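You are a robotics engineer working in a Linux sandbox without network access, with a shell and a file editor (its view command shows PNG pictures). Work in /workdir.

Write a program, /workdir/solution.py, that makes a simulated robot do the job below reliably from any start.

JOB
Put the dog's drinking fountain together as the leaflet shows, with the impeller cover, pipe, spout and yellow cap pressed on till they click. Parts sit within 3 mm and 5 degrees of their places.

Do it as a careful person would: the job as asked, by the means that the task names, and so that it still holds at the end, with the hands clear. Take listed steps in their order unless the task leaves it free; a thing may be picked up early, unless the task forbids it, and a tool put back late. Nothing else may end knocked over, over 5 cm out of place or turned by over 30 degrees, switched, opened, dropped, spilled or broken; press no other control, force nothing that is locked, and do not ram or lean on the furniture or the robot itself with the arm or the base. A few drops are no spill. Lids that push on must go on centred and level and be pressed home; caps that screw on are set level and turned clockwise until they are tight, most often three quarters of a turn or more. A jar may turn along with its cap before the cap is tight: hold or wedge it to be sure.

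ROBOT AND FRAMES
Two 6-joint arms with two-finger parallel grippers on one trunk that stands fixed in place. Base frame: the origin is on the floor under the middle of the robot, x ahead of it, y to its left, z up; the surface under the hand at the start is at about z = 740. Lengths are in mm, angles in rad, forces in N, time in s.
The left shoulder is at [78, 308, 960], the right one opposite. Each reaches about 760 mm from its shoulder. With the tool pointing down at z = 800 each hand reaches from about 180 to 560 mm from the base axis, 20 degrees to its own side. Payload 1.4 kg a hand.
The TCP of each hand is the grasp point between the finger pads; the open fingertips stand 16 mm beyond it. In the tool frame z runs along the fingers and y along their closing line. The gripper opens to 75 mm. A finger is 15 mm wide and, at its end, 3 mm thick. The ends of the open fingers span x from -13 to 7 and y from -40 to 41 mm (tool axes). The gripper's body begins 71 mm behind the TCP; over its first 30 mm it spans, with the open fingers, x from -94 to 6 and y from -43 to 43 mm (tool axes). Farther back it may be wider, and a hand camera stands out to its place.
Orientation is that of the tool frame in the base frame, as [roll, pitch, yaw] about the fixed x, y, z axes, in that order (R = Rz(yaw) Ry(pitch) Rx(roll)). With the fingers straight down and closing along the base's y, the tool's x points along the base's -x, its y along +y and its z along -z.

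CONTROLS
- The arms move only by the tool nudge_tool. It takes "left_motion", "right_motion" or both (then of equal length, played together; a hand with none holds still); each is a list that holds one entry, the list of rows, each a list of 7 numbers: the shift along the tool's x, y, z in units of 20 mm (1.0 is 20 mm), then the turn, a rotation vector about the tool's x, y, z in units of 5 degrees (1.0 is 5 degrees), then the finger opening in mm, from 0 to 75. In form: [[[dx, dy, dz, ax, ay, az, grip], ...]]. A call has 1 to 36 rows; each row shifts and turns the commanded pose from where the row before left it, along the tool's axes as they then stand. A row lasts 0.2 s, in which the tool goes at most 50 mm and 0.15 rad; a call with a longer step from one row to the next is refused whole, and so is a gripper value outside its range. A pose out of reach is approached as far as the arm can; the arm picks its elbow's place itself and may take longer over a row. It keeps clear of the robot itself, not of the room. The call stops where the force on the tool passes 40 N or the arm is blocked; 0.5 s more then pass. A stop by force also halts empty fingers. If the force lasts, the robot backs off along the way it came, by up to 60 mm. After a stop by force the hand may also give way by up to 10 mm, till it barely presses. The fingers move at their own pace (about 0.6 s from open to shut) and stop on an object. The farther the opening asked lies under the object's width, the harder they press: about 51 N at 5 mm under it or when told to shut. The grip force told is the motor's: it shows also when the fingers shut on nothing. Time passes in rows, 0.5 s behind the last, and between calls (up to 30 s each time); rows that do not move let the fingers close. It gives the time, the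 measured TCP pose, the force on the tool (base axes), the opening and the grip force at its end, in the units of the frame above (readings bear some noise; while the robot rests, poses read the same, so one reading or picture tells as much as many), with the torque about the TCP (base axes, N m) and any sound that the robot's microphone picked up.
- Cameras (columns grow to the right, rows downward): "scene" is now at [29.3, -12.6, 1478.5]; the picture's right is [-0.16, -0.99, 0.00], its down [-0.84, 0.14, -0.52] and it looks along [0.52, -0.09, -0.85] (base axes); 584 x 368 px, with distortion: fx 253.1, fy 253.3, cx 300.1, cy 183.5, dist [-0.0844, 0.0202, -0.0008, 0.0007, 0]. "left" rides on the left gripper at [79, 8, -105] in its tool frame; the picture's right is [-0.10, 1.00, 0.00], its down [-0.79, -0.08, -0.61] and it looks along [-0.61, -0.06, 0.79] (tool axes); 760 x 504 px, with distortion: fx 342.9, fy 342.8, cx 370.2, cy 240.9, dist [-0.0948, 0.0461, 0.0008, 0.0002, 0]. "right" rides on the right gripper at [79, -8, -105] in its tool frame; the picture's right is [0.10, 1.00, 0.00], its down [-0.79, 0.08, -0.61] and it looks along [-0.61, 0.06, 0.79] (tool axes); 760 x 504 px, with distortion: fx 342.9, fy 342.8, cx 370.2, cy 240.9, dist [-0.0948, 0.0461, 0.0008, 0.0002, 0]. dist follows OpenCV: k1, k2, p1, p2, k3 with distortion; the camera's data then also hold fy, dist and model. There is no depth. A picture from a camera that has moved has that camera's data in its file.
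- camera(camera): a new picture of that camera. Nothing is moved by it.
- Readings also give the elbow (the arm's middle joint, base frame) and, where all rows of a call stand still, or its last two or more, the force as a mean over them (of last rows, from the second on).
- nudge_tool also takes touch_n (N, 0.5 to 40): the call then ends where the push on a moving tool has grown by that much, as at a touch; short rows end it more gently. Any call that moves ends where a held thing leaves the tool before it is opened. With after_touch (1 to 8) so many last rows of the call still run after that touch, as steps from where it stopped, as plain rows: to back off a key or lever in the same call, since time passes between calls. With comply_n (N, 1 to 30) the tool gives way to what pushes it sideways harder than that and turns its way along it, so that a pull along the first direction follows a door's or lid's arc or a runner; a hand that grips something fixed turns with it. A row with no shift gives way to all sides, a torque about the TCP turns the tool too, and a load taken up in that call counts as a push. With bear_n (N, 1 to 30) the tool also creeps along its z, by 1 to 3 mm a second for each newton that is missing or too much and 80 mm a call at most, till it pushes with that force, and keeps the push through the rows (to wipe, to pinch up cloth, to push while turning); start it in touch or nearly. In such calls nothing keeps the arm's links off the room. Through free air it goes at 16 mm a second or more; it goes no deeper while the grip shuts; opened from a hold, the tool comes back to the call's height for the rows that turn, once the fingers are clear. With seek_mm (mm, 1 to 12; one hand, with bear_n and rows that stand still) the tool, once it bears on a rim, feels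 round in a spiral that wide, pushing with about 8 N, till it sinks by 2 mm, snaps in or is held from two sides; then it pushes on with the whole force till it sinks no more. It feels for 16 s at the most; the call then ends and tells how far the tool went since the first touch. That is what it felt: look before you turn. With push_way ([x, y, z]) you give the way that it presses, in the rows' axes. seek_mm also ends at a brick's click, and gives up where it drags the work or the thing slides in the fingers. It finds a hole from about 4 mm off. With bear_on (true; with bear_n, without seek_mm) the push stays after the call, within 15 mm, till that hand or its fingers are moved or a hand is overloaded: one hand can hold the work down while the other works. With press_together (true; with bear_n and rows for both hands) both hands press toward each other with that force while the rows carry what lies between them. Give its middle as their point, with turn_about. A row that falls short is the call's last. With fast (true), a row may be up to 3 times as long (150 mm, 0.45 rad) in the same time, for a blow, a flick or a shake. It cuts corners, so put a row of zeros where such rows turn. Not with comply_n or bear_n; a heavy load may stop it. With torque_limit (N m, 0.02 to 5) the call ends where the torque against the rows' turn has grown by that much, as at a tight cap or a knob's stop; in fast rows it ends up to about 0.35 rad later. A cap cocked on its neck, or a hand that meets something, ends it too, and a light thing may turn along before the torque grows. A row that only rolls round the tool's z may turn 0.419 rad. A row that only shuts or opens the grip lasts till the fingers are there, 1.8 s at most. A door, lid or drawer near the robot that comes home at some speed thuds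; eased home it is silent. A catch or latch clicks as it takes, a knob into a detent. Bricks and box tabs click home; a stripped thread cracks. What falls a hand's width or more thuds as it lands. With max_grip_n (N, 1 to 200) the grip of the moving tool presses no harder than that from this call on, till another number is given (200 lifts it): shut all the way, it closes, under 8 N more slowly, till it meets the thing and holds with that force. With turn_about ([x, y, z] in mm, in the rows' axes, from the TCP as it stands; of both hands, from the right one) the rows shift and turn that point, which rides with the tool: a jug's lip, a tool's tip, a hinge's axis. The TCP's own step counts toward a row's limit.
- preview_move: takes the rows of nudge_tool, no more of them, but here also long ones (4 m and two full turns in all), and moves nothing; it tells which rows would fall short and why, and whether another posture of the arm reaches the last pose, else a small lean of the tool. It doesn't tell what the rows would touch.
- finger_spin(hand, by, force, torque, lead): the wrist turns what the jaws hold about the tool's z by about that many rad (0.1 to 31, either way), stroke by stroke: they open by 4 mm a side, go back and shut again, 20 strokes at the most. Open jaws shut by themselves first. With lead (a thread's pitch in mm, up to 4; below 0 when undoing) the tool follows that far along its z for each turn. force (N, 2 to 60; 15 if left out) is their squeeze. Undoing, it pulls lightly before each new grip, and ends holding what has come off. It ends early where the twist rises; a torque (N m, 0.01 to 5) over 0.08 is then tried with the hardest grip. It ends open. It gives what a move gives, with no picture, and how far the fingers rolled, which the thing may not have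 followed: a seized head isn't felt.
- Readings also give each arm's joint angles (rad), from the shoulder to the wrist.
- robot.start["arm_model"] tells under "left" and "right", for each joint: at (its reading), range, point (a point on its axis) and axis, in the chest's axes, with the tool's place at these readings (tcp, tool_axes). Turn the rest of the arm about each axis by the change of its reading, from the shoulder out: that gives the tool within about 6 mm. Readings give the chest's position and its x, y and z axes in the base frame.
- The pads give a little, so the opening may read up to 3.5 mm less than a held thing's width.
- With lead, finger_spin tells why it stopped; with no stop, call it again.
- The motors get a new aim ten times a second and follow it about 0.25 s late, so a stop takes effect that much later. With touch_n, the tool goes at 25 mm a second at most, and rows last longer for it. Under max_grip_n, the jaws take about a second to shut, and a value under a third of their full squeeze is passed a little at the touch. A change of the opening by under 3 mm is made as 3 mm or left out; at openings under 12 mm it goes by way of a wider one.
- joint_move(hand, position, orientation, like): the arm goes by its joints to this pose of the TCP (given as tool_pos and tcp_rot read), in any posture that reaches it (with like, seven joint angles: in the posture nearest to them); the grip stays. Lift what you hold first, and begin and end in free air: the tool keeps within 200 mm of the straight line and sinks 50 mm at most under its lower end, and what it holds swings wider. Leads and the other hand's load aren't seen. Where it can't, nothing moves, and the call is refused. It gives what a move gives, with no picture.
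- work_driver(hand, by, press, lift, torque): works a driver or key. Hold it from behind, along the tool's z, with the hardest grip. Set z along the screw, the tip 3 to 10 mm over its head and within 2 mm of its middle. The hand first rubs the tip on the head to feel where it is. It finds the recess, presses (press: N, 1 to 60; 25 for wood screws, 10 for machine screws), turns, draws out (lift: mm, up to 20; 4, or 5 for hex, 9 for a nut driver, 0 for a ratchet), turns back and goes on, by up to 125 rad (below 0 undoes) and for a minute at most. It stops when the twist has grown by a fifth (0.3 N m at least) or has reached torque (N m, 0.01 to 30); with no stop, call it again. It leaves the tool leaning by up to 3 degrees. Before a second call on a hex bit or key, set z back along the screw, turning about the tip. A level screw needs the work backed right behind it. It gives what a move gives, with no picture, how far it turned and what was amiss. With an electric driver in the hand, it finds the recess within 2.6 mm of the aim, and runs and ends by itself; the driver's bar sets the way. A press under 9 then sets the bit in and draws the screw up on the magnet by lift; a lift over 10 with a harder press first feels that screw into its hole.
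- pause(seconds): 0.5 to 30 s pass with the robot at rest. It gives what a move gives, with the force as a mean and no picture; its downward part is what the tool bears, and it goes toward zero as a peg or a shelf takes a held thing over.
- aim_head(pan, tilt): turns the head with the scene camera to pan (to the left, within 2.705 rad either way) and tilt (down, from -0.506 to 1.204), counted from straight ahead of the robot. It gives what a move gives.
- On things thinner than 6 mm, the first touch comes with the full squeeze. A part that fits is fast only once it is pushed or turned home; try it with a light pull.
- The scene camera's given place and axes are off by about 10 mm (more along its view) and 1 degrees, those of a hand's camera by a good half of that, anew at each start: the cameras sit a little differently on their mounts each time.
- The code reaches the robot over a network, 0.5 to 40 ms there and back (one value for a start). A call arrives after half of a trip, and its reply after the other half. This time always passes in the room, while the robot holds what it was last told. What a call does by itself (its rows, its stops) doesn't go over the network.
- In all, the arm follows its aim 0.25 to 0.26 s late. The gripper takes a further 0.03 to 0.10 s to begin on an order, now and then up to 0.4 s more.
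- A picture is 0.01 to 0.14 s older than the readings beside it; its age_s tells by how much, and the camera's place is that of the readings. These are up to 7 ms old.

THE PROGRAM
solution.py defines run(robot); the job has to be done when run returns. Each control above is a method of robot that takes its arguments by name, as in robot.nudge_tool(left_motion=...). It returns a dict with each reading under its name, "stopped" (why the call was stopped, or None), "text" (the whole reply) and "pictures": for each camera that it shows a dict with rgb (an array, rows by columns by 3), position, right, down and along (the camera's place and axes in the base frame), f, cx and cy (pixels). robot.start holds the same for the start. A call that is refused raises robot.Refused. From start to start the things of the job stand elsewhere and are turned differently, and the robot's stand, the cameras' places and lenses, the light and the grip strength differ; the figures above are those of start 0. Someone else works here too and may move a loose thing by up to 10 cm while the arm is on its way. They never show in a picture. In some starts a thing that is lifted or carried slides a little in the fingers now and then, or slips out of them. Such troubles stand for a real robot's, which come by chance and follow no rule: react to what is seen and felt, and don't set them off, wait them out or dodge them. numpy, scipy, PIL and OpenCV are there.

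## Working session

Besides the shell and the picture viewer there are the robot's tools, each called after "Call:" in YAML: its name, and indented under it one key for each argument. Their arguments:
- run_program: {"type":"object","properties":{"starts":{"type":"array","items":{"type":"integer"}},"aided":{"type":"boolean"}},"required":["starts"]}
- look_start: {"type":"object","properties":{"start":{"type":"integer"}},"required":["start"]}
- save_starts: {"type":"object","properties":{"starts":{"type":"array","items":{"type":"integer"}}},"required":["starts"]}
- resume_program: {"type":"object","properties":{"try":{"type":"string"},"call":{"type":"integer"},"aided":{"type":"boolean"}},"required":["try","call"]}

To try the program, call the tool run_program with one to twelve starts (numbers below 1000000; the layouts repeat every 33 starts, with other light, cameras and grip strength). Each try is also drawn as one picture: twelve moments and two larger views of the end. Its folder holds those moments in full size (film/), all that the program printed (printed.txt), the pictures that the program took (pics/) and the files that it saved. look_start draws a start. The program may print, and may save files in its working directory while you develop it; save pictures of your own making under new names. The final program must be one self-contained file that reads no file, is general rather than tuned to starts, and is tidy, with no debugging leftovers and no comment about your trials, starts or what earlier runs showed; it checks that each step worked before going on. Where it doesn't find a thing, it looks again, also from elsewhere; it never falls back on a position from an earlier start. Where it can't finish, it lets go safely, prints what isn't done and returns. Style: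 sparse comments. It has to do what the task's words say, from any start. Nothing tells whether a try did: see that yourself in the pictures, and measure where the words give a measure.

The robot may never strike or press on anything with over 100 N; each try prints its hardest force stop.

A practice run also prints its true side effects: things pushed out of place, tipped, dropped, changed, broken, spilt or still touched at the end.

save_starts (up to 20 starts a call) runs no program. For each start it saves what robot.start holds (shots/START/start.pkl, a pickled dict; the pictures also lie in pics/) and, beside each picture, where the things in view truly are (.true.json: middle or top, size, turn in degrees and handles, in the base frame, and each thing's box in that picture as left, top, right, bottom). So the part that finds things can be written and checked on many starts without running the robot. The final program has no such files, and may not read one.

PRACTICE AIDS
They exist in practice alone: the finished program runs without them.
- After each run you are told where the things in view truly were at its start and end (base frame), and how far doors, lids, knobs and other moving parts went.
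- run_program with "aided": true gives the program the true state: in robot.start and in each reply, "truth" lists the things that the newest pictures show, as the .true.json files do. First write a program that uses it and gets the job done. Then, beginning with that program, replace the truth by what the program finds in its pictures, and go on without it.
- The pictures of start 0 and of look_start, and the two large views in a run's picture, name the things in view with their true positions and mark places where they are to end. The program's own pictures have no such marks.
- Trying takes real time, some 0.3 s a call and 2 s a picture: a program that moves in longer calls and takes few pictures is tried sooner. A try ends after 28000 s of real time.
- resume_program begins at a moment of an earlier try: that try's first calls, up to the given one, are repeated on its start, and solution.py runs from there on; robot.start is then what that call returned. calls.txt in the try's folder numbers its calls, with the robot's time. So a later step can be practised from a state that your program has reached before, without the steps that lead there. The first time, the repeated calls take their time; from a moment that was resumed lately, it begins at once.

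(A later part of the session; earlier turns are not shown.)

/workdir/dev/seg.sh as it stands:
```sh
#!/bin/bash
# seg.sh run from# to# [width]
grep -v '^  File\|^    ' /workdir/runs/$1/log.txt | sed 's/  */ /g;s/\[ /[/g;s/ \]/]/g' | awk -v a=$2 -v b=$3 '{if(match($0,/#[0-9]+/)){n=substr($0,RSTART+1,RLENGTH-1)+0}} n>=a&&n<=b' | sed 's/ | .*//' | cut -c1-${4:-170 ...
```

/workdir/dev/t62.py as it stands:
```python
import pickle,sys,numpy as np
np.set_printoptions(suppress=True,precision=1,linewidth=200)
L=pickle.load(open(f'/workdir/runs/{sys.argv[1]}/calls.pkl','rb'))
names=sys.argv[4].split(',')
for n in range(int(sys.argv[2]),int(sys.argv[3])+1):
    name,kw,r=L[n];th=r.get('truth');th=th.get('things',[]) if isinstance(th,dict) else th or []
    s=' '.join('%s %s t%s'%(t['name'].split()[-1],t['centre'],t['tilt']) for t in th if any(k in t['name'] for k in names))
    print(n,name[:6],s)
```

```bash
cd /workdir; bash dev/seg.sh 030_start212 203 275 150 | sed 's/plate \[[^]]*\]//;s/true\[[^]]*\]//' | cut -c1-110; python3 dev/t62.py 030_start212 208 280 pipe,motor,plate | grep camera | sed 's/\.0//g'
```

```text
 look #203 t243 w29.2  t1.5 s0.64  t1 seat[-5. 2.2 67.8] relerr[-0.2 -0. -0.8]
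 look #205 t244 w29.2  t0.3 s0.64  t0 seat[-0.8 0.9 68.2] relerr[-0.2 0.1 -1.2]
 look #207 t245 w29.2  t0.3 s0.63  t0 seat[-0.8 0.9 60.9] relerr[0.7 0.2 0.1]
 look #209 t246 w29.2  t0.4 s0.64  t0 seat[-1.1 0.7 63.3] relerr[-0. -0.7 -1.3]
 look #211 t247 w29.2  t0.1 s0.64  t0 seat[-0.4 -0. 65.2] relerr[0.3 0. -0.2]
 slid #212 t248 F[-3.9 3.1 1.6] w29.2 off[8.9 -7.7 64.5] tilt3.3 miss [7.7 -6.8 14.3]
 push [-0. -0. -7.] #213 t250 F[1.6 -0.7 6.5] w29.2 off[7.9 -2.7 61.9] tilt2.3
 relax #214 t252 F[1. -1.8 -0.1] w29.2 off[8.9 -2.9 66.] tilt2.7
 look #215 t252 w29.2  t2.6 s0.64  t3 seat[8.8 -2.7 65.6] relerr[-0.4 -0.5 -0.6]
 slid #216 t253 F[-1.7 1.6 -1.3] w29.2 off[1.8 -0.3 67.6] tilt0.6 miss [1.6 -0.2 1.9]
 slid #217 t254 F[0.5 -0.4 0.6] w29.2 off[4.6 -1.5 60.3] tilt1.2 miss [4.2 -1.1 8.1]
 push [-0. -0. -7.] #218 t256 F[-3. 1.9 4.9] w29.2 off[2.6 0.1 57.1] tilt0.7
 relax #219 t257 F[5.8 -4. 0.1] w29.2 off[3.9 -0.6 61.1] tilt1.1
 look #220 t257 w29.2  t0.9 s0.64  t2 seat[3.8 -0.6 61.] relerr[0.4 -0.5 -1.]
 slid #221 t258 F[0.2 -0.2 2.] w29.2 off[7.3 -3.6 60.2] tilt2.4 miss [6.4 -3. 14.4]
 push [-0. -0. -7.] #222 t260 F[2.8 -2.3 7.8] w29.2 off[6.8 -1.3 57.5] tilt1.6
 relax #223 t262 F[-0.3 0.8 -3.] w29.2 off[7.1 -1.3 61.3] tilt1.7
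 look #224 t262 w29.2  t1.9 s0.65  t2 seat[8.3 -0.8 61.] relerr[0. 0.6 -0.]
 slid #225 t263 F[-1.4 2.5 -3.2] w29.2 off[1.4 0.5 63.7] tilt0.2 miss [1.3 0.6 2.6]
 look #227 t264 w29.2  t0.3 s0.64  t0 seat[0.8 0.1 66.4] relerr[-0.8 -1. -0.4]
 slid #228 t266 F[0.4 -0.5 -0.6] w29.2 off[-0.2 1.6 49.6] tilt0.2 miss [-0.2 1.7 -1.3]
 relax #229 t266 F[1.3 -2.3 0.] w29.2 off[0.3 2.6 49.5] tilt0.2
 look #230 t266 w29.2  t0.2 s0.63  t0 seat[0.1 2.6 49.6] relerr[-1.2 -1.6 -0.6]
 slid #232 t269 F[-4. 2.7 -0.6] w29.6 off[1.2 1.9 36.9] tilt0.3 miss [1.2 2. 2.7]
 relax #233 t270 F[-0.1 0.4 -1.5] w29.6 off[0.9 2.2 38.2] tilt0.3
 look #234 t270 w29.6  t0.4 s0.63  t1 seat[1.4 2.7 37.8] relerr[-1.4 -1.8 0.2]
 slid #236 t272 F[1.5 -1.2 -0.7] w29.6 off[0.8 0.5 25.1] tilt0.2 miss [0.8 0.6 2.8]
 relax #237 t273 F[-0.7 1.5 -1.7] w29.6 off[1.2 1.6 25.8] tilt0.2
 look #238 t273 w29.6  t0.1 s0.63  t0 seat[1.1 0.3 25.8] relerr[-0.2 0.7 0.2]
 slid #240 t275 F[0. -0.4 1.7] w29.6 off[2.9 -1.6 19.7] tilt1.3 miss [2.5 -1.2 9.2]
 push [-0. -0. -7.] #241 t277 F[-0.5 0.5 6.6] w29.6 off[1.6 -1.2 17.1] tilt0.6
 relax #242 t278 F[5.7 -3.9 -1.7] w29.6 off[1.4 -1.6 20.8] tilt0.7
 look #243 t278 w29.6  t5.1 s0.66  t5 seat[2.4 -1.4 20.4] relerr[0.5 -0.2 -0.3]
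 slid #245 t281 F[-3.5 2.6 1.6] w29.4 off[3.3 -0.5 18.7] tilt1.0 miss [2.9 -0.3 13.8]
 push [-0. -0. -7.] #246 t283 F[-7. 5. 5.7] w29.4 off[2.1 0.1 14.1] tilt0.7
 relax #247 t284 F[-1. -0.2 -0.7] w29.4 off[3.4 -0.7 17.9] tilt1.1
 look #248 t284 w29.4  t4.4 s0.66  t5 seat[3.1 -2.4 19.9] relerr[-0.4 0.8 0.2]
 slid #249 t286 F[-3.7 2.7 -1.7] w29.4 off[2.3 -0.9 24.1] tilt0.7 miss [2.1 -0.7 4.2]
 slid #251 t288 F[0.8 -1.2 2.1] w29.4 off[2.8 -2.5 19.6] tilt1.2 miss [2.4 -2.1 10.9]
 push [-0. -0. -7.] #252 t290 F[0.6 -0.7 7.4] w29.4 off[2.4 -0.5 16.1] tilt0.9
 relax #253 t291 F[-8.1 5.2 -2.4] w29.4 off[1.9 -1. 21.8] tilt1.2
 look #254 t291 w29.4  t5.1 s0.67  t5 seat[2.7 -2. 22.2] relerr[-0.9 0.3 1.9]
 TROUBLE it is out of reach #254 t291
 park #256 t295
 look #259 t302 w29.4  t4.6 s0.61  t5
 slid #260 t305 F[-1.2 0.1 9.3] miss [30.9 14.6 31.]
 relax #261 t306 F[-1.2 -0.8 3.4]
 release #261 t306
 look #265 t309 w38.4  t8.3 s0.61 MISS1  t0
 find  t8.3 s0.61 MISS1  t0
 settle  t8.3 s0.61 MISS1  t0
 TROUBLE it is not where it was #265 t309
 tour #267 t316
 find  t0.4 s0.61  t0
 plan left cost 1.3 lean 42 seat
209 camera motor [555, -75, 762] t0 plate [555, -76, 880] t0 pipe [555, -75, 831] t0
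211 camera motor [555, -75, 762] t0 plate [556, -76, 883] t0 pipe [555, -75, 831] t0
215 camera motor [555, -75, 762] t0 plate [564, -79, 883] t3 pipe [554, -74, 831] t2
220 camera motor [555, -75, 762] t0 plate [560, -77, 878] t2 pipe [557, -76, 831] t3
224 camera motor [555, -76, 762] t0 plate [564, -76, 879] t2 pipe [559, -76, 832] t6
227 camera motor [555, -76, 762] t0 plate [556, -77, 884] t0 pipe [555, -76, 831] t0
230 camera motor [555, -76, 762] t0 plate [555, -75, 867] t0 pipe [555, -76, 831] t0
234 camera motor [555, -76, 762] t0 plate [556, -75, 856] t1 pipe [555, -76, 831] t0
238 camera motor [555, -76, 762] t0 plate [557, -75, 844] t0 pipe [556, -76, 831] t1
243 camera motor [557, -76, 762] t0 plate [558, -77, 838] t5 pipe [557, -77, 831] t1
248 camera motor [557, -76, 762] t0 plate [558, -77, 838] t5 pipe [558, -77, 831] t2
254 camera motor [557, -76, 762] t0 plate [557, -77, 842] t5 pipe [557, -77, 835] t1
259 camera motor [557, -76, 762] t0 plate [458, 448, 786] t5 pipe [457, 447, 779] t12
265 camera motor [557, -76, 762] t0 plate [463, 447, 752] t0 pipe [463, 448, 779] t0
270 camera motor [557, -76, 762] t0 plate [463, 447, 752] t0 pipe [463, 448, 779] t0
272 camera motor [557, -76, 762] t0 plate [463, 447, 752] t0 pipe [463, 448, 779] t0
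274 camera motor [557, -76, 762] t0 plate [463, 447, 752] t0 pipe [463, 448, 779] t0
278 camera motor [557, -76, 762] t0 plate [463, 447, 752] t0 pipe [463, 448, 779] t0
```

```bash
cd /workdir && wc -l src/* && cat src/h_job.py
```

```text
  154 src/a_geo.py
  276 src/b_shapes.py
  181 src/c_vision.py
  129 src/d_arm.py
  167 src/e_world.py
  339 src/f_scene.py
  231 src/g_plan.py
  467 src/h_job.py
 1944 total


# ---------------------------------------------------------------- the job

class Hands:
    """Moving and looking with one hand at a time."""
    VIEWPOINTS = {'right': [(260, -160, 5), (400, -110, 5), (460, -400, 5), (270, -430, 5)],
                  'left': [(270, 130, 5), (400, 50, 12), (460, 230, 5), (270, 330, 5)]}
    TOURS = [(0, 0, 0), (45, -45, 0), (-20, 55, .35), (60, 30, -.35)]

    def __init__(self, robot):
        self.link = Link(robot)
        self.arms = {hand: Arm(self.link, hand) for hand in HANDS}
        self.scene = Scene(self.arms, robot.start['pictures'])
        self.planner = Planner(self.scene)
        self.hand, self.load, self.tours = None, None, 0

    @property
    def arm(self):
        return self.arms[self.hand]

    @property
    def tool(self):
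        return self.scene.tools[self.hand]

    def follow(self, path, step=40., free=True):
        try:
            self.arm.move(path, step, free)
        finally:
            self.tool.moved(self.arm.q)

    def slide(self, T, step=20., free=True):
        """Takes the hand straight to T."""
        d = between(self.tool.T, T)
        n = int(norm(d[:3]) / 20) + 1
        q, room = self.tool.joints(np.array([nudged(self.tool.T, d * (i + 1) / n) for i in range(n)]))
        if room[-1] < -.04:
            raise Trouble('it is out of reach')
        self.follow(list(q[room >= -.04]), step, free)

    def rise(self, by, step=14.):
        self.follow([self.planner.raised(self.hand, self.tool.T, self.tool.T[2, 3] + by * f) for f in (.5, 1)], step)

    def travel(self, T):
        """Takes the hand over everything to above T."""
        path = self.planner.route(self.hand, T, self.load)
        if not self.arm.synced:
            self.follow(path[:1])
            self.arm.sync()
        self.follow(path)

    def viewpoint(self, x, y, lean, heading=0.):
        away = np.array([x, y]) - self.arm.chain.base
        return pointing([x, y, TABLE + 245], .6 * np.arctan2(away[1], away[0]) + heading, lean * DEG)

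    def vantage(self, part):
        xy = part.centre[:2]
        return shift(0, 0, -95) @ self.viewpoint(*(xy + 60 * unit(self.arm.chain.base - xy)), 5)

    def withdraw(self):
        self.travel(self.viewpoint(250, np.sign(self.arm.chain.base[1]) * 420, 5))

    def use(self, hand):
        if self.hand not in (None, hand):
            self.withdraw()
        self.hand = hand

    def shoot(self):
        return Shot(self.hand, self.link.picture(self.hand), self.arm.q, self.arm.width)

    def look(self):
        view = self.scene.view(self.shoot())
        self.scene.observe(view)
        if self.scene.basin.missed:
            self.scene.follow_basin(view)
        return view

    def tour(self):
        """Pictures of the whole table, from other places each time."""
        shots, (dx, dy, heading) = [], self.TOURS[self.tours % len(self.TOURS)]
        self.tours += 1
        for hand, points in self.VIEWPOINTS.items():
            self.use(hand)
            self.arm.grip = 0.
            for x, y, lean in points:
                self.travel(self.viewpoint(x + dx, y + dy, lean, heading))
                shots.append(self.shoot())
        return shots

    def catch_up(self):
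        for hand, arm in self.arms.items():
            self.scene.tools[hand].moved(arm.q)

    def survey(self):
        scene, pictures = self.scene, self.link.robot.start['pictures']
        shots = [Shot(hand, pictures[hand], arm.q, arm.width) for hand, arm in self.arms.items()]
        for _ in self.TOURS:
            shots += self.tour()
            scene.balance(shots)
            if scene.find_basin(shots):
                break
        else:
            raise Trouble('the basin is not to be seen')
        scene.find_boards(shots)
        scene.find_leaflet(shots)
        doubtful = scene.survey(shots, scene.parts, 130)
        self.catch_up()
        if doubtful:
            scene.survey(shots + self.tour(), doubtful, 130)
            self.catch_up()

    def search(self, part):
        self.scene.survey(self.tour(), [part], 400)
        self.catch_up()
        if part.local is None:
            raise Trouble('it is not to be seen')


class Job(Hands):
    """Picks the parts up and puts them on, checking each."""

    def inspect(self, part):
        """Looks at a loose part from near by, and makes sure how it and its neighbours rest."""
        view = self.look()
        if not self.scene.settle(part, view):
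            part.local = None
            raise Trouble('it is not where it was')
        for other in self.scene.parts:
            if other.missed and other.local is not None and not other.parent and norm(other.centre - part.centre) < 200:
                self.scene.settle(other, view, other.shape.sure + .05)

    def approach(self, part):
        """Brings an open hand over a loose part; returns the move once a near look has borne it out."""
        move = self.planner.plan(part)
        for _ in range(5):
            before = part.T
            self.use(move.hand or self.planner.nearest(part))
            self.arm.grip = self.planner.opening(part.shape, 6)
            known = move.hand and not part.missed and tilt(part.T) < 40 * DEG
            above = part.T @ move.grasp if known else self.vantage(part)
            self.travel(above)
            self.inspect(part)
            move = self.planner.plan(part)
            if norm(between(before, part.T)[:3]) < 12 and move.hand in (self.hand, None):
                break
        if move.hand != self.hand:
            raise Trouble('there is no way to take it')
        if norm(between(above, part.T @ move.grasp)[3:]) > .3 or tilt(part.T) > 40 * DEG:
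            self.travel(part.T @ move.grasp)
        return move

    def preview(self, part):
        """Looks at a part's seat from where the hand will be when the part hides it."""
        move = self.planner.plan(part)
        grasp = self.planner.setting(move.hand, part, None, move.grasp)[1] if move.hand and move.spot is None else None
        if grasp is not None:
            self.use(move.hand)
            above = shift(0, 0, STEPS[part.shape].stroke + 10) @ self.planner.seat(part) @ grasp
            self.travel(above)
            self.look()
            self.slide(above, 25)
            self.scene.basin.loosen(.2 * self.scene.looseness(self.scene.basin))
            self.look()

    def pick(self, part):
        """Takes a loose part up; returns the spot that it is to go to, or None for its seat."""
        if STEPS[part.shape].threads:
            self.preview(part)
        move = self.approach(part)
        way = part.T[:3, 2] if tilt(part.T) < 40 * DEG else UP
        height = min(part.shape.height - part.shape.grip[1] + 8, 35) if way is not UP else part.shape.radius + 12
        above = shift(*way * height) @ part.T @ move.grasp
        part.tried[move.hand, round(move.grasp[2, 2], 2)] += 1
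        self.slide(self.tool.truly(self.planner.raised(self.hand, above, above[2, 3])), 30)
        for _ in range(3):
            self.look()
            if part.missed:
                raise Trouble('it has moved')
            if norm(between(self.tool.T, part.T @ move.grasp)[:3]) < 1.5:
                break
            self.slide(part.T @ move.grasp, 12)
        if norm(between(self.tool.T, part.T @ move.grasp)[:3]) > 6:
            raise Trouble('the hand does not get to it')
        pinches_host = part.shape.soft and self.scene.in_basin(part)
        self.grip(part, pinches_host)
        if not .55 < self.arm.width / (2 * part.shape.grip[0]) < 1.25:
            self.arm.fingers(self.planner.opening(part.shape, 6))
            raise Trouble('the fingers missed it')
        self.take(part)
        self.rise(22, 12)
        if pinches_host:
            self.grip(part)
        self.check_load()
        return move.spot

    def grip(self, part, lightly=False):
        """Shuts the fingers on a part; lightly, they leave a soft one round."""
        self.arm.fingers(self.planner.opening(part.shape, -2) * lightly, STEPS[part.shape].force)
        self.tool.moved(self.arm.q)

    def take(self, part):
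        """Notes the part as held: the pads have centred it and set its axis square to the closing line."""
        shape, T = part.shape, inv(self.tool.T) @ part.T
        band = UP * np.mean(shape.grip[1:])
        at = app(T, band)
        at[1] = 0
        T = aligned(T, unit(T[:3, 2] * [1, 0, 1]))
        T = self.tool.T @ shift(*at - app(T, band)) @ T
        A = lever(T[:3, 3] - app(T, band)) @ block_diag(*[self.tool.T[:3, :3]] * 2)
        prior = A @ np.diag([1, .5, 2, .02, .04, .01] if shape.soft else [.8, .3, .8, .01, .025, .01]) ** 2 @ A.T
        part.put(T, prior + doubt(T, 0, 0, 0, .04 * (shape is PLATE)), self.tool)
        self.load, part.carried = part, True

    def holds(self):
        return self.arm.width > self.load.shape.grip[0] * .5

    def check_load(self):
        """Makes sure that the load is still held, and how."""
        part = self.load
        if not self.holds():
            raise Trouble('it slipped from the fingers')
        view = self.look()
        if part.missed:
            part.loosen(4 * self.scene.looseness(part))
            self.scene.observe(view, [part])
        if part.missed:
            self.scene.recapture(part, view)
        if part.missed and part.shape.soft:
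            raise Trouble('it is not seen in the fingers')

    def release(self, parent):
        part, self.load = self.load, None
        part.put(part.T, doubt(part.T, 1.2, 1.5, .02, .02 * (part.shape is PLATE) + .001), parent)
        self.arm.fingers(self.planner.opening(part.shape, 4))
        self.tool.moved(self.arm.q)
        self.rise(part.shape.height - part.shape.grip[1] + 6)

    def goal(self, spot):
        """The hand's pose, by height, that brings the load over a spot or over its seat."""
        part = self.load
        grasp = self.planner.setting(self.hand, part, spot, inv(part.local))[1]
        if grasp is None:
            return None
        spin = grasp @ part.local

        def pose(height):
            return shift(0, 0, height) @ (self.planner.seat(part) if spot is None else spot) @ spin @ inv(part.local)
        return pose

    def park(self, spot=None):
        """Sets the load down on the table: on this spot if it can, else on another."""
        part = self.load
        goal = spot is not None and self.goal(spot) or self.goal(self.planner.refuge(self.hand, part))
        if not goal:
            raise Trouble('there is no way to set it down')
        self.travel(goal(25))
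        self.slide(goal(14), 25)
        self.check_load()
        self.slide(goal(-2), 6, False)
        self.arm.relax()
        self.release(None)
        self.rise(50, 30)
        self.inspect(part)

    def offset(self, part):
        """How far a part is to the side of its seat, and above it."""
        d = between(self.planner.seat(part), part.T)
        return norm(d[:2]), d[2]

    def engaged(self, part):
        (side, gap), step = self.offset(part), STEPS[part.shape]
        return side < 4.2 and -5 < gap < max(step.stroke - 2, step.short + 5) and tilt(part.T) < 15 * DEG

    def looks_home(self, part, tamps):
        side, gap = self.offset(part)
        highest = 2.5 + 1.2 * tamps - .7 * tilt(part.T) * part.shape.radius
        return not part.missed and side < 4 and -4.5 < gap < highest and tilt(part.T) < 4.5 * DEG

    def clicked(self, part):
        return STEPS[part.shape].clicks and self.link.snaps > 0

    def press(self, part, T, depth, most):
        """Lowers the hand to T and pushes harder and harder, till a click or this depth; stops early on a rim."""
        step = STEPS[part.shape]
        with suppress(Trouble):
            self.slide(shift(0, 0, -1.5) @ T, 6, False)
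            for force in range(7, most + 1, 5):
                *aside, left = self.tool.T[:3, 3] - T[:3, 3]
                on_rim = left > step.stroke - 2 and force > 12 or left > .6 * step.stroke and norm(aside) > 4.5
                if self.clicked(part) or left < -depth or on_rim:
                    break
                self.arm.push(self.tool.joints(T)[0], -force * UP)
                self.tool.moved(self.arm.q)
            self.arm.relax()
        self.tool.moved(self.arm.q)
        host = self.planner.host(part)
        host.loosen(.1 * self.scene.looseness(host))

    def hover(self, goal, height, extras):
        """Comes to this height over the seat by way of some higher ones, looking and correcting."""
        for k, extra in enumerate((*extras, 0, 0, 0)):
            self.slide(goal(height + extra), 10 if k else 25)
            self.check_load()
            if not extra and self.offset(self.load)[0] < .9:
                break

    def thread(self, part, goal):
        """Lowers a part down the pipe in stages, till it is home or binds; tells if it is on the pipe."""
        top, holdups = STEPS[part.shape].stroke - 4, 0
        while holdups < 2 and self.offset(part)[1] > 4:
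            gap = self.offset(part)[1]
            if gap < top:
                self.arm.fingers(0, 5)  # lightly held, it can swing in line with the pipe
            self.press(part, goal(max(gap - 14, 0)), -5, STEPS[part.shape].push)
            part.loosen(.2 * self.scene.looseness(part))
            self.check_load()
            if self.offset(part)[1] > gap - 5:
                holdups += 1
                self.slide(goal(self.offset(part)[1]), 6, False)
        return self.offset(part)[1] < top

    def push_on(self, part, goal):
        """Presses a part into or onto its seat; tells if it is on."""
        step = STEPS[part.shape]
        if part.shape.soft:
            self.grip(part, lightly=True)
        self.press(part, goal(step.short), 2.5 if step.tight else -3.5, step.push)
        if step.short:
            return True
        part.loosen(.2 * self.scene.looseness(part))
        self.check_load()
        return self.engaged(part) or self.clicked(part)

    def install(self):
        """Brings the load onto its seat and lets go of it there."""
        part, step = self.load, STEPS[self.load.shape]
        goal = self.goal(None)
        if not goal:
            return self.park()
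        self.travel(goal(step.stroke + 14))
        self.check_load()
        for attempt in range(6):
            goal = self.goal(None)
            if not goal or part.missed:
                break
            # Drawn far back up, a part that has caught on the pipe would lift the pump out of its seat.
            self.hover(goal, step.stroke + 3, () if attempt and step.threads else (11, 5))
            if self.thread(part, goal) if step.threads else self.push_on(part, goal):
                self.release(self.planner.host(part))
                return self.check_seat(part)
        self.park()

    def check_seat(self, part):
        """Sees how a part sits that was let go or pressed; one that was let go short should have dropped home."""
        short = STEPS[part.shape].short
        if short:
            T = shift(0, 0, short / 4) @ self.planner.seat(part)
            part.put(T, doubt(T, 1.5, short / 4, .03), part.parent)
        view = self.look()
        if short or part.missed:
            self.scene.recapture(part, view, -self.offset(part)[1])

    def tamp(self, part):
        """Presses a part that is on its seat home with the fingertips."""
        move, step = self.planner.tamping(part), STEPS[part.shape]
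        if move.grasp is None:
            raise Trouble('there is no way to press on it')
        self.use(move.hand)
        self.arm.grip = 2. * step.top[0]
        self.travel(aligned(part.T) @ move.grasp)
        for above in (25, 12, 5):
            self.slide(shift(0, 0, above) @ aligned(part.T) @ move.grasp, 20)
            self.look()
        self.press(part, shift(0, 0, -self.offset(part)[1]) @ aligned(part.T) @ move.grasp,
                   *((9, 32) if step.clicks else (3, max(step.push, 12))))
        self.rise(20)
        part.loosen(.5 * self.scene.looseness(part))
        self.check_seat(part)

    def recover(self, part, reason):
        """Gets the hand clear after trouble, and looks for a part that has left it."""
        if self.load and (part.missed or 'left the tool' in reason):
            self.grip(part)
        self.link.call('pause', seconds=2.)
        self.tool.moved(self.arm.q)
        dropped = self.load and not self.holds()
        if dropped:
            self.load, xy = None, part.centre[:2]
            if self.offset(part)[0] < 10:
                T = frame(aligned(part.T)[:3, :3], self.planner.seat(part)[:3, 3] + 3 * UP)
                part.put(T, doubt(T, 2, 4, .04), self.planner.host(part))
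            else:
                part.put(part.shape.resting(xy, self.scene.floor(xy)), doubt(part.T, 5, 3, .05))
            part.missed = 1
        self.rise(30)
        if not self.load:
            self.arm.grip = self.planner.opening(part.shape, 6)
        if part.local is not None and not part.parent:
            self.travel(self.vantage(part))
            self.inspect(part)
        elif part.seated:
            self.rise(10)
            self.scene.recapture(part, self.look())

    def assemble(self, part):
        """Goes on till the part is seen in its place, and has clicked if it should."""
        reason, tamps = 'it does not go home', 0
        for _ in range(14):
            try:
                if part.local is None:
                    self.search(part)
                if self.load or not part.seated:
                    spot, tamps = None if self.load else self.pick(part), 0
                    if spot is None and part.local[2, 2] < 0:
                        self.install()
                    else:
                        self.park(spot)
                elif self.engaged(part) and not part.missed and tamps < 1 + (tilt(part.T) < 4.5 * DEG):
                    tamps += 1
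                    self.tamp(part)
                else:
                    part.put(part.T, self.scene.looseness(part))
            except (Trouble, np.linalg.LinAlgError) as trouble:
                reason = str(trouble)
                with suppress(Trouble):
                    self.recover(part, reason)
            silent = tamps == 2 or not STEPS[part.shape].clicks
            if part.seated and (self.clicked(part) or silent and self.looks_home(part, tamps)):
                return self.accept(part)
        raise Trouble(f'{part.shape.name}: {reason}')

    def accept(self, part):
        """Notes a part as home. A click that it still owes is not credited to the next part."""
        clicks = STEPS[part.shape].clicks
        if clicks and not self.clicked(part):
            print(f'The {part.shape.name} looks home and was pressed hard, but its click was not made out.')
        self.link.snaps = min(self.link.snaps - clicks, 0)
        T = aligned(frame(part.T[:3, :3], self.planner.seat(part)[:3, 3]))
        part.tie(T, doubt(T, .6, .4, .005, 1))

    def finish(self):
        """Lets go of whatever is still held and draws the hand back."""
        if self.load:
            with suppress(Trouble):
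                self.park()
        if self.load:
            drop = self.load.T[2, 3] - self.scene.floor(self.load.centre[:2])
            with suppress(Trouble):
                self.slide(shift(0, 0, -drop) @ self.tool.T, 6, False)
            self.release(None)
        self.withdraw()

    def run(self):
        left = list(self.scene.parts)
        try:
            self.survey()
            while left:
                self.assemble(left[0])
                left.pop(0)
        except (Trouble, np.linalg.LinAlgError) as trouble:
            print(f'Stopped ({trouble}). Not put on:', ', '.join(part.shape.name for part in left))
        with suppress(Trouble):
            self.finish()


def run(robot):
    Job(robot).run()
```

```bash
cd /workdir && cat src/d_arm.py && cat dev/sub.py && cat dev/build.sh
```

```text
# ---------------------------------------------------------------- arms

class Trouble(Exception):
    """A step did not work."""


class Arm:
    """Moves one arm through joint angles, leading each joint by the lag it has shown."""
    GIVE = np.array([1., 2., .6, .6, 2., 1.])
    STIFFNESS = np.array([80., 80., 80., 16., 11., 10.]) * 1000

    def __init__(self, link, hand):
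        self.link, self.hand = link, hand
        self.chain = Chain(link.robot.start, hand)
        self.aim, self.synced = self.q, False
        self.grip = 75.
        self.sag = np.zeros(6)
        self.friction = np.array([.003, .007, .005, .006, .004, .004])

    def read(self, name):
        return np.array(self.link.reading[f'{self.hand}_{name}'], float)

    @property
    def pose(self):
        return frame(Rotation.from_euler('xyz', self.read('tcp_rot')).as_matrix(), self.read('tool_pos'))

    @property
    def q(self):
        return self.chain.ik(self.pose)[0]

    @property
    def width(self):
        return float(self.read('width'))

    def split(self, a, b, step):
        """Joint angles from a to b, so close together that the tool goes at most a step between them."""
        n = int(abs(b - a).max() * 200 / step) + 1
        while True:
            aims = np.linspace(a, b, n + 1)
            poses = [self.chain.fk(q) for q in aims]
            d = np.array([between(A, B) for A, B in zip(poses, poses[1:])])
            longest = max(norm(d[:, :3]).max(), norm(d[:, 3:]).max() * 330)
            if longest <= step:
                return list(aims[1:])
            n = int(n * longest / step) + 1

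    def send(self, aims, step, **options):
        aims = [q for a, b in zip([self.aim, *aims], aims) for q in self.split(a, b, step)]
        for i in range(0, len(aims), 36):
            poses = [self.chain.fk(q) for q in (self.aim, *aims[i:i + 36])]
            steps = [inv(a) @ b for a, b in zip(poses, poses[1:])]
            rows = [[*map(float, s[:3, 3] / 20), *map(float, rotvec(s[:3, :3]) / (5 * DEG)), self.grip] for s in steps]
            reply = self.link.call('nudge_tool', **{self.hand + '_motion': [rows]}, **options)
            self.aim = aims[i:i + 36][-1]
            if reply['stopped'] or 'out of reach' in reply['text']:
                self.aim, self.synced = self.q + self.sag, False
                raise Trouble(reply['stopped'] or 'it is out of reach')

    def sync(self):
        """Makes the commanded pose known, which it isn't at first and after a stop."""
        T = self.chain.fk(self.aim)
        with suppress(Trouble):
            self.link.call('joint_move', hand=self.hand, position=T[:3, 3].tolist(),
                           orientation=Rotation.from_matrix(T[:3, :3]).as_euler('xyz').tolist(),
                           like=self.read('joint angles').tolist())
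            self.synced = True

    def lag(self, travel):
        return self.sag + np.clip(self.GIVE * travel, -self.friction, self.friction)

    def move(self, path, step=36., free=True):
        aims, travel = [], 0
        for a, b in zip([self.q, *path], path):
            travel = b - a + np.where(travel * (b - a) > 0, travel, 0)
            aims.append(b + self.lag(travel))
        self.send(aims, step)
        if free:
            q = self.q
            travel = travel + q - path[-1]
            miss = self.aim - q - self.lag(travel)
            self.learn_stops(q, miss)
            if abs(miss).max() > .08:
                self.aim = q + self.sag
                self.sync()
                raise Trouble('the arm was held up')
            self.synced &= abs(miss).max() < .04
            sense = np.sign(travel) * (abs(self.GIVE * travel) > self.friction)
            self.friction = np.clip(self.friction + 0.08 * sense * np.clip(miss, -.01, .01), .001, .025)
            self.sag = np.clip(self.sag + 0.45 * miss, -.06, .06)

    def learn_stops(self, q, miss):
        """A joint that stays behind near the end of its range has met its stop there."""
        stuck = (miss[:, None] * [-1, 1] > .045) & (abs(q[:, None] - self.chain.limits) < .2)
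        self.chain.limits = np.where(stuck, q[:, None], self.chain.limits)

    def push(self, q, force):
        """Leans the aim so that the tool, held at q, pushes with this force."""
        self.send([q + self.sag + force @ self.chain.jacobian(q)[:3] / self.STIFFNESS], 9)

    def relax(self):
        self.send([self.q + self.sag], 20)

    def fingers(self, width, force=50):
        self.grip = float(np.clip(width, 0, 75))
        with suppress(Trouble):
            return self.send([self.aim], 1, max_grip_n=force)
        self.send([self.aim], 1, max_grip_n=force)


class Link:
    """The robot and its latest readings."""

    def __init__(self, robot):
        self.robot, self.reading, self.snaps = robot, robot.start, 0

    def call(self, control, **arguments):
        try:
            reply = getattr(self.robot, control)(**arguments)
        except self.robot.Refused as refusal:
            raise Trouble(str(refusal)) from None
        self.snaps += any(sound in str(reply.get('heard')) for sound in ('snap', 'click'))
        if control != 'camera':
            self.reading = reply
        return reply

    def picture(self, hand):
        return self.call('camera', camera=hand)['pictures'][hand]
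def sub(p,*pairs):
    p='/workdir/'+p;s=open(p).read()
    for a,b in pairs:
        assert s.count(a)==1,(p,a,s.count(a))
        s=s.replace(a,b)
    open(p,'w').write(s)
def cut(p,a,b,new):
    """replaces from a up to (not including) b"""
    p='/workdir/'+p;s=open(p).read();assert s.count(a)==1,(a,s.count(a));i=s.index(a);j=s.index(b,i+1) if b else len(s)
    open(p,'w').write(s[:i]+new+s[j:])

def rep(f,a,b): sub('src/'+f+'.py',(a,b))
#!/bin/bash
# build.sh [final]
cd /workdir; cat src/[a-z]_*.py > solution.py; [ "$1" = final ] || cat dev/z_debug.py $EXTRA >> solution.py; python3 -m py_compile solution.py && wc -l solution.py
```

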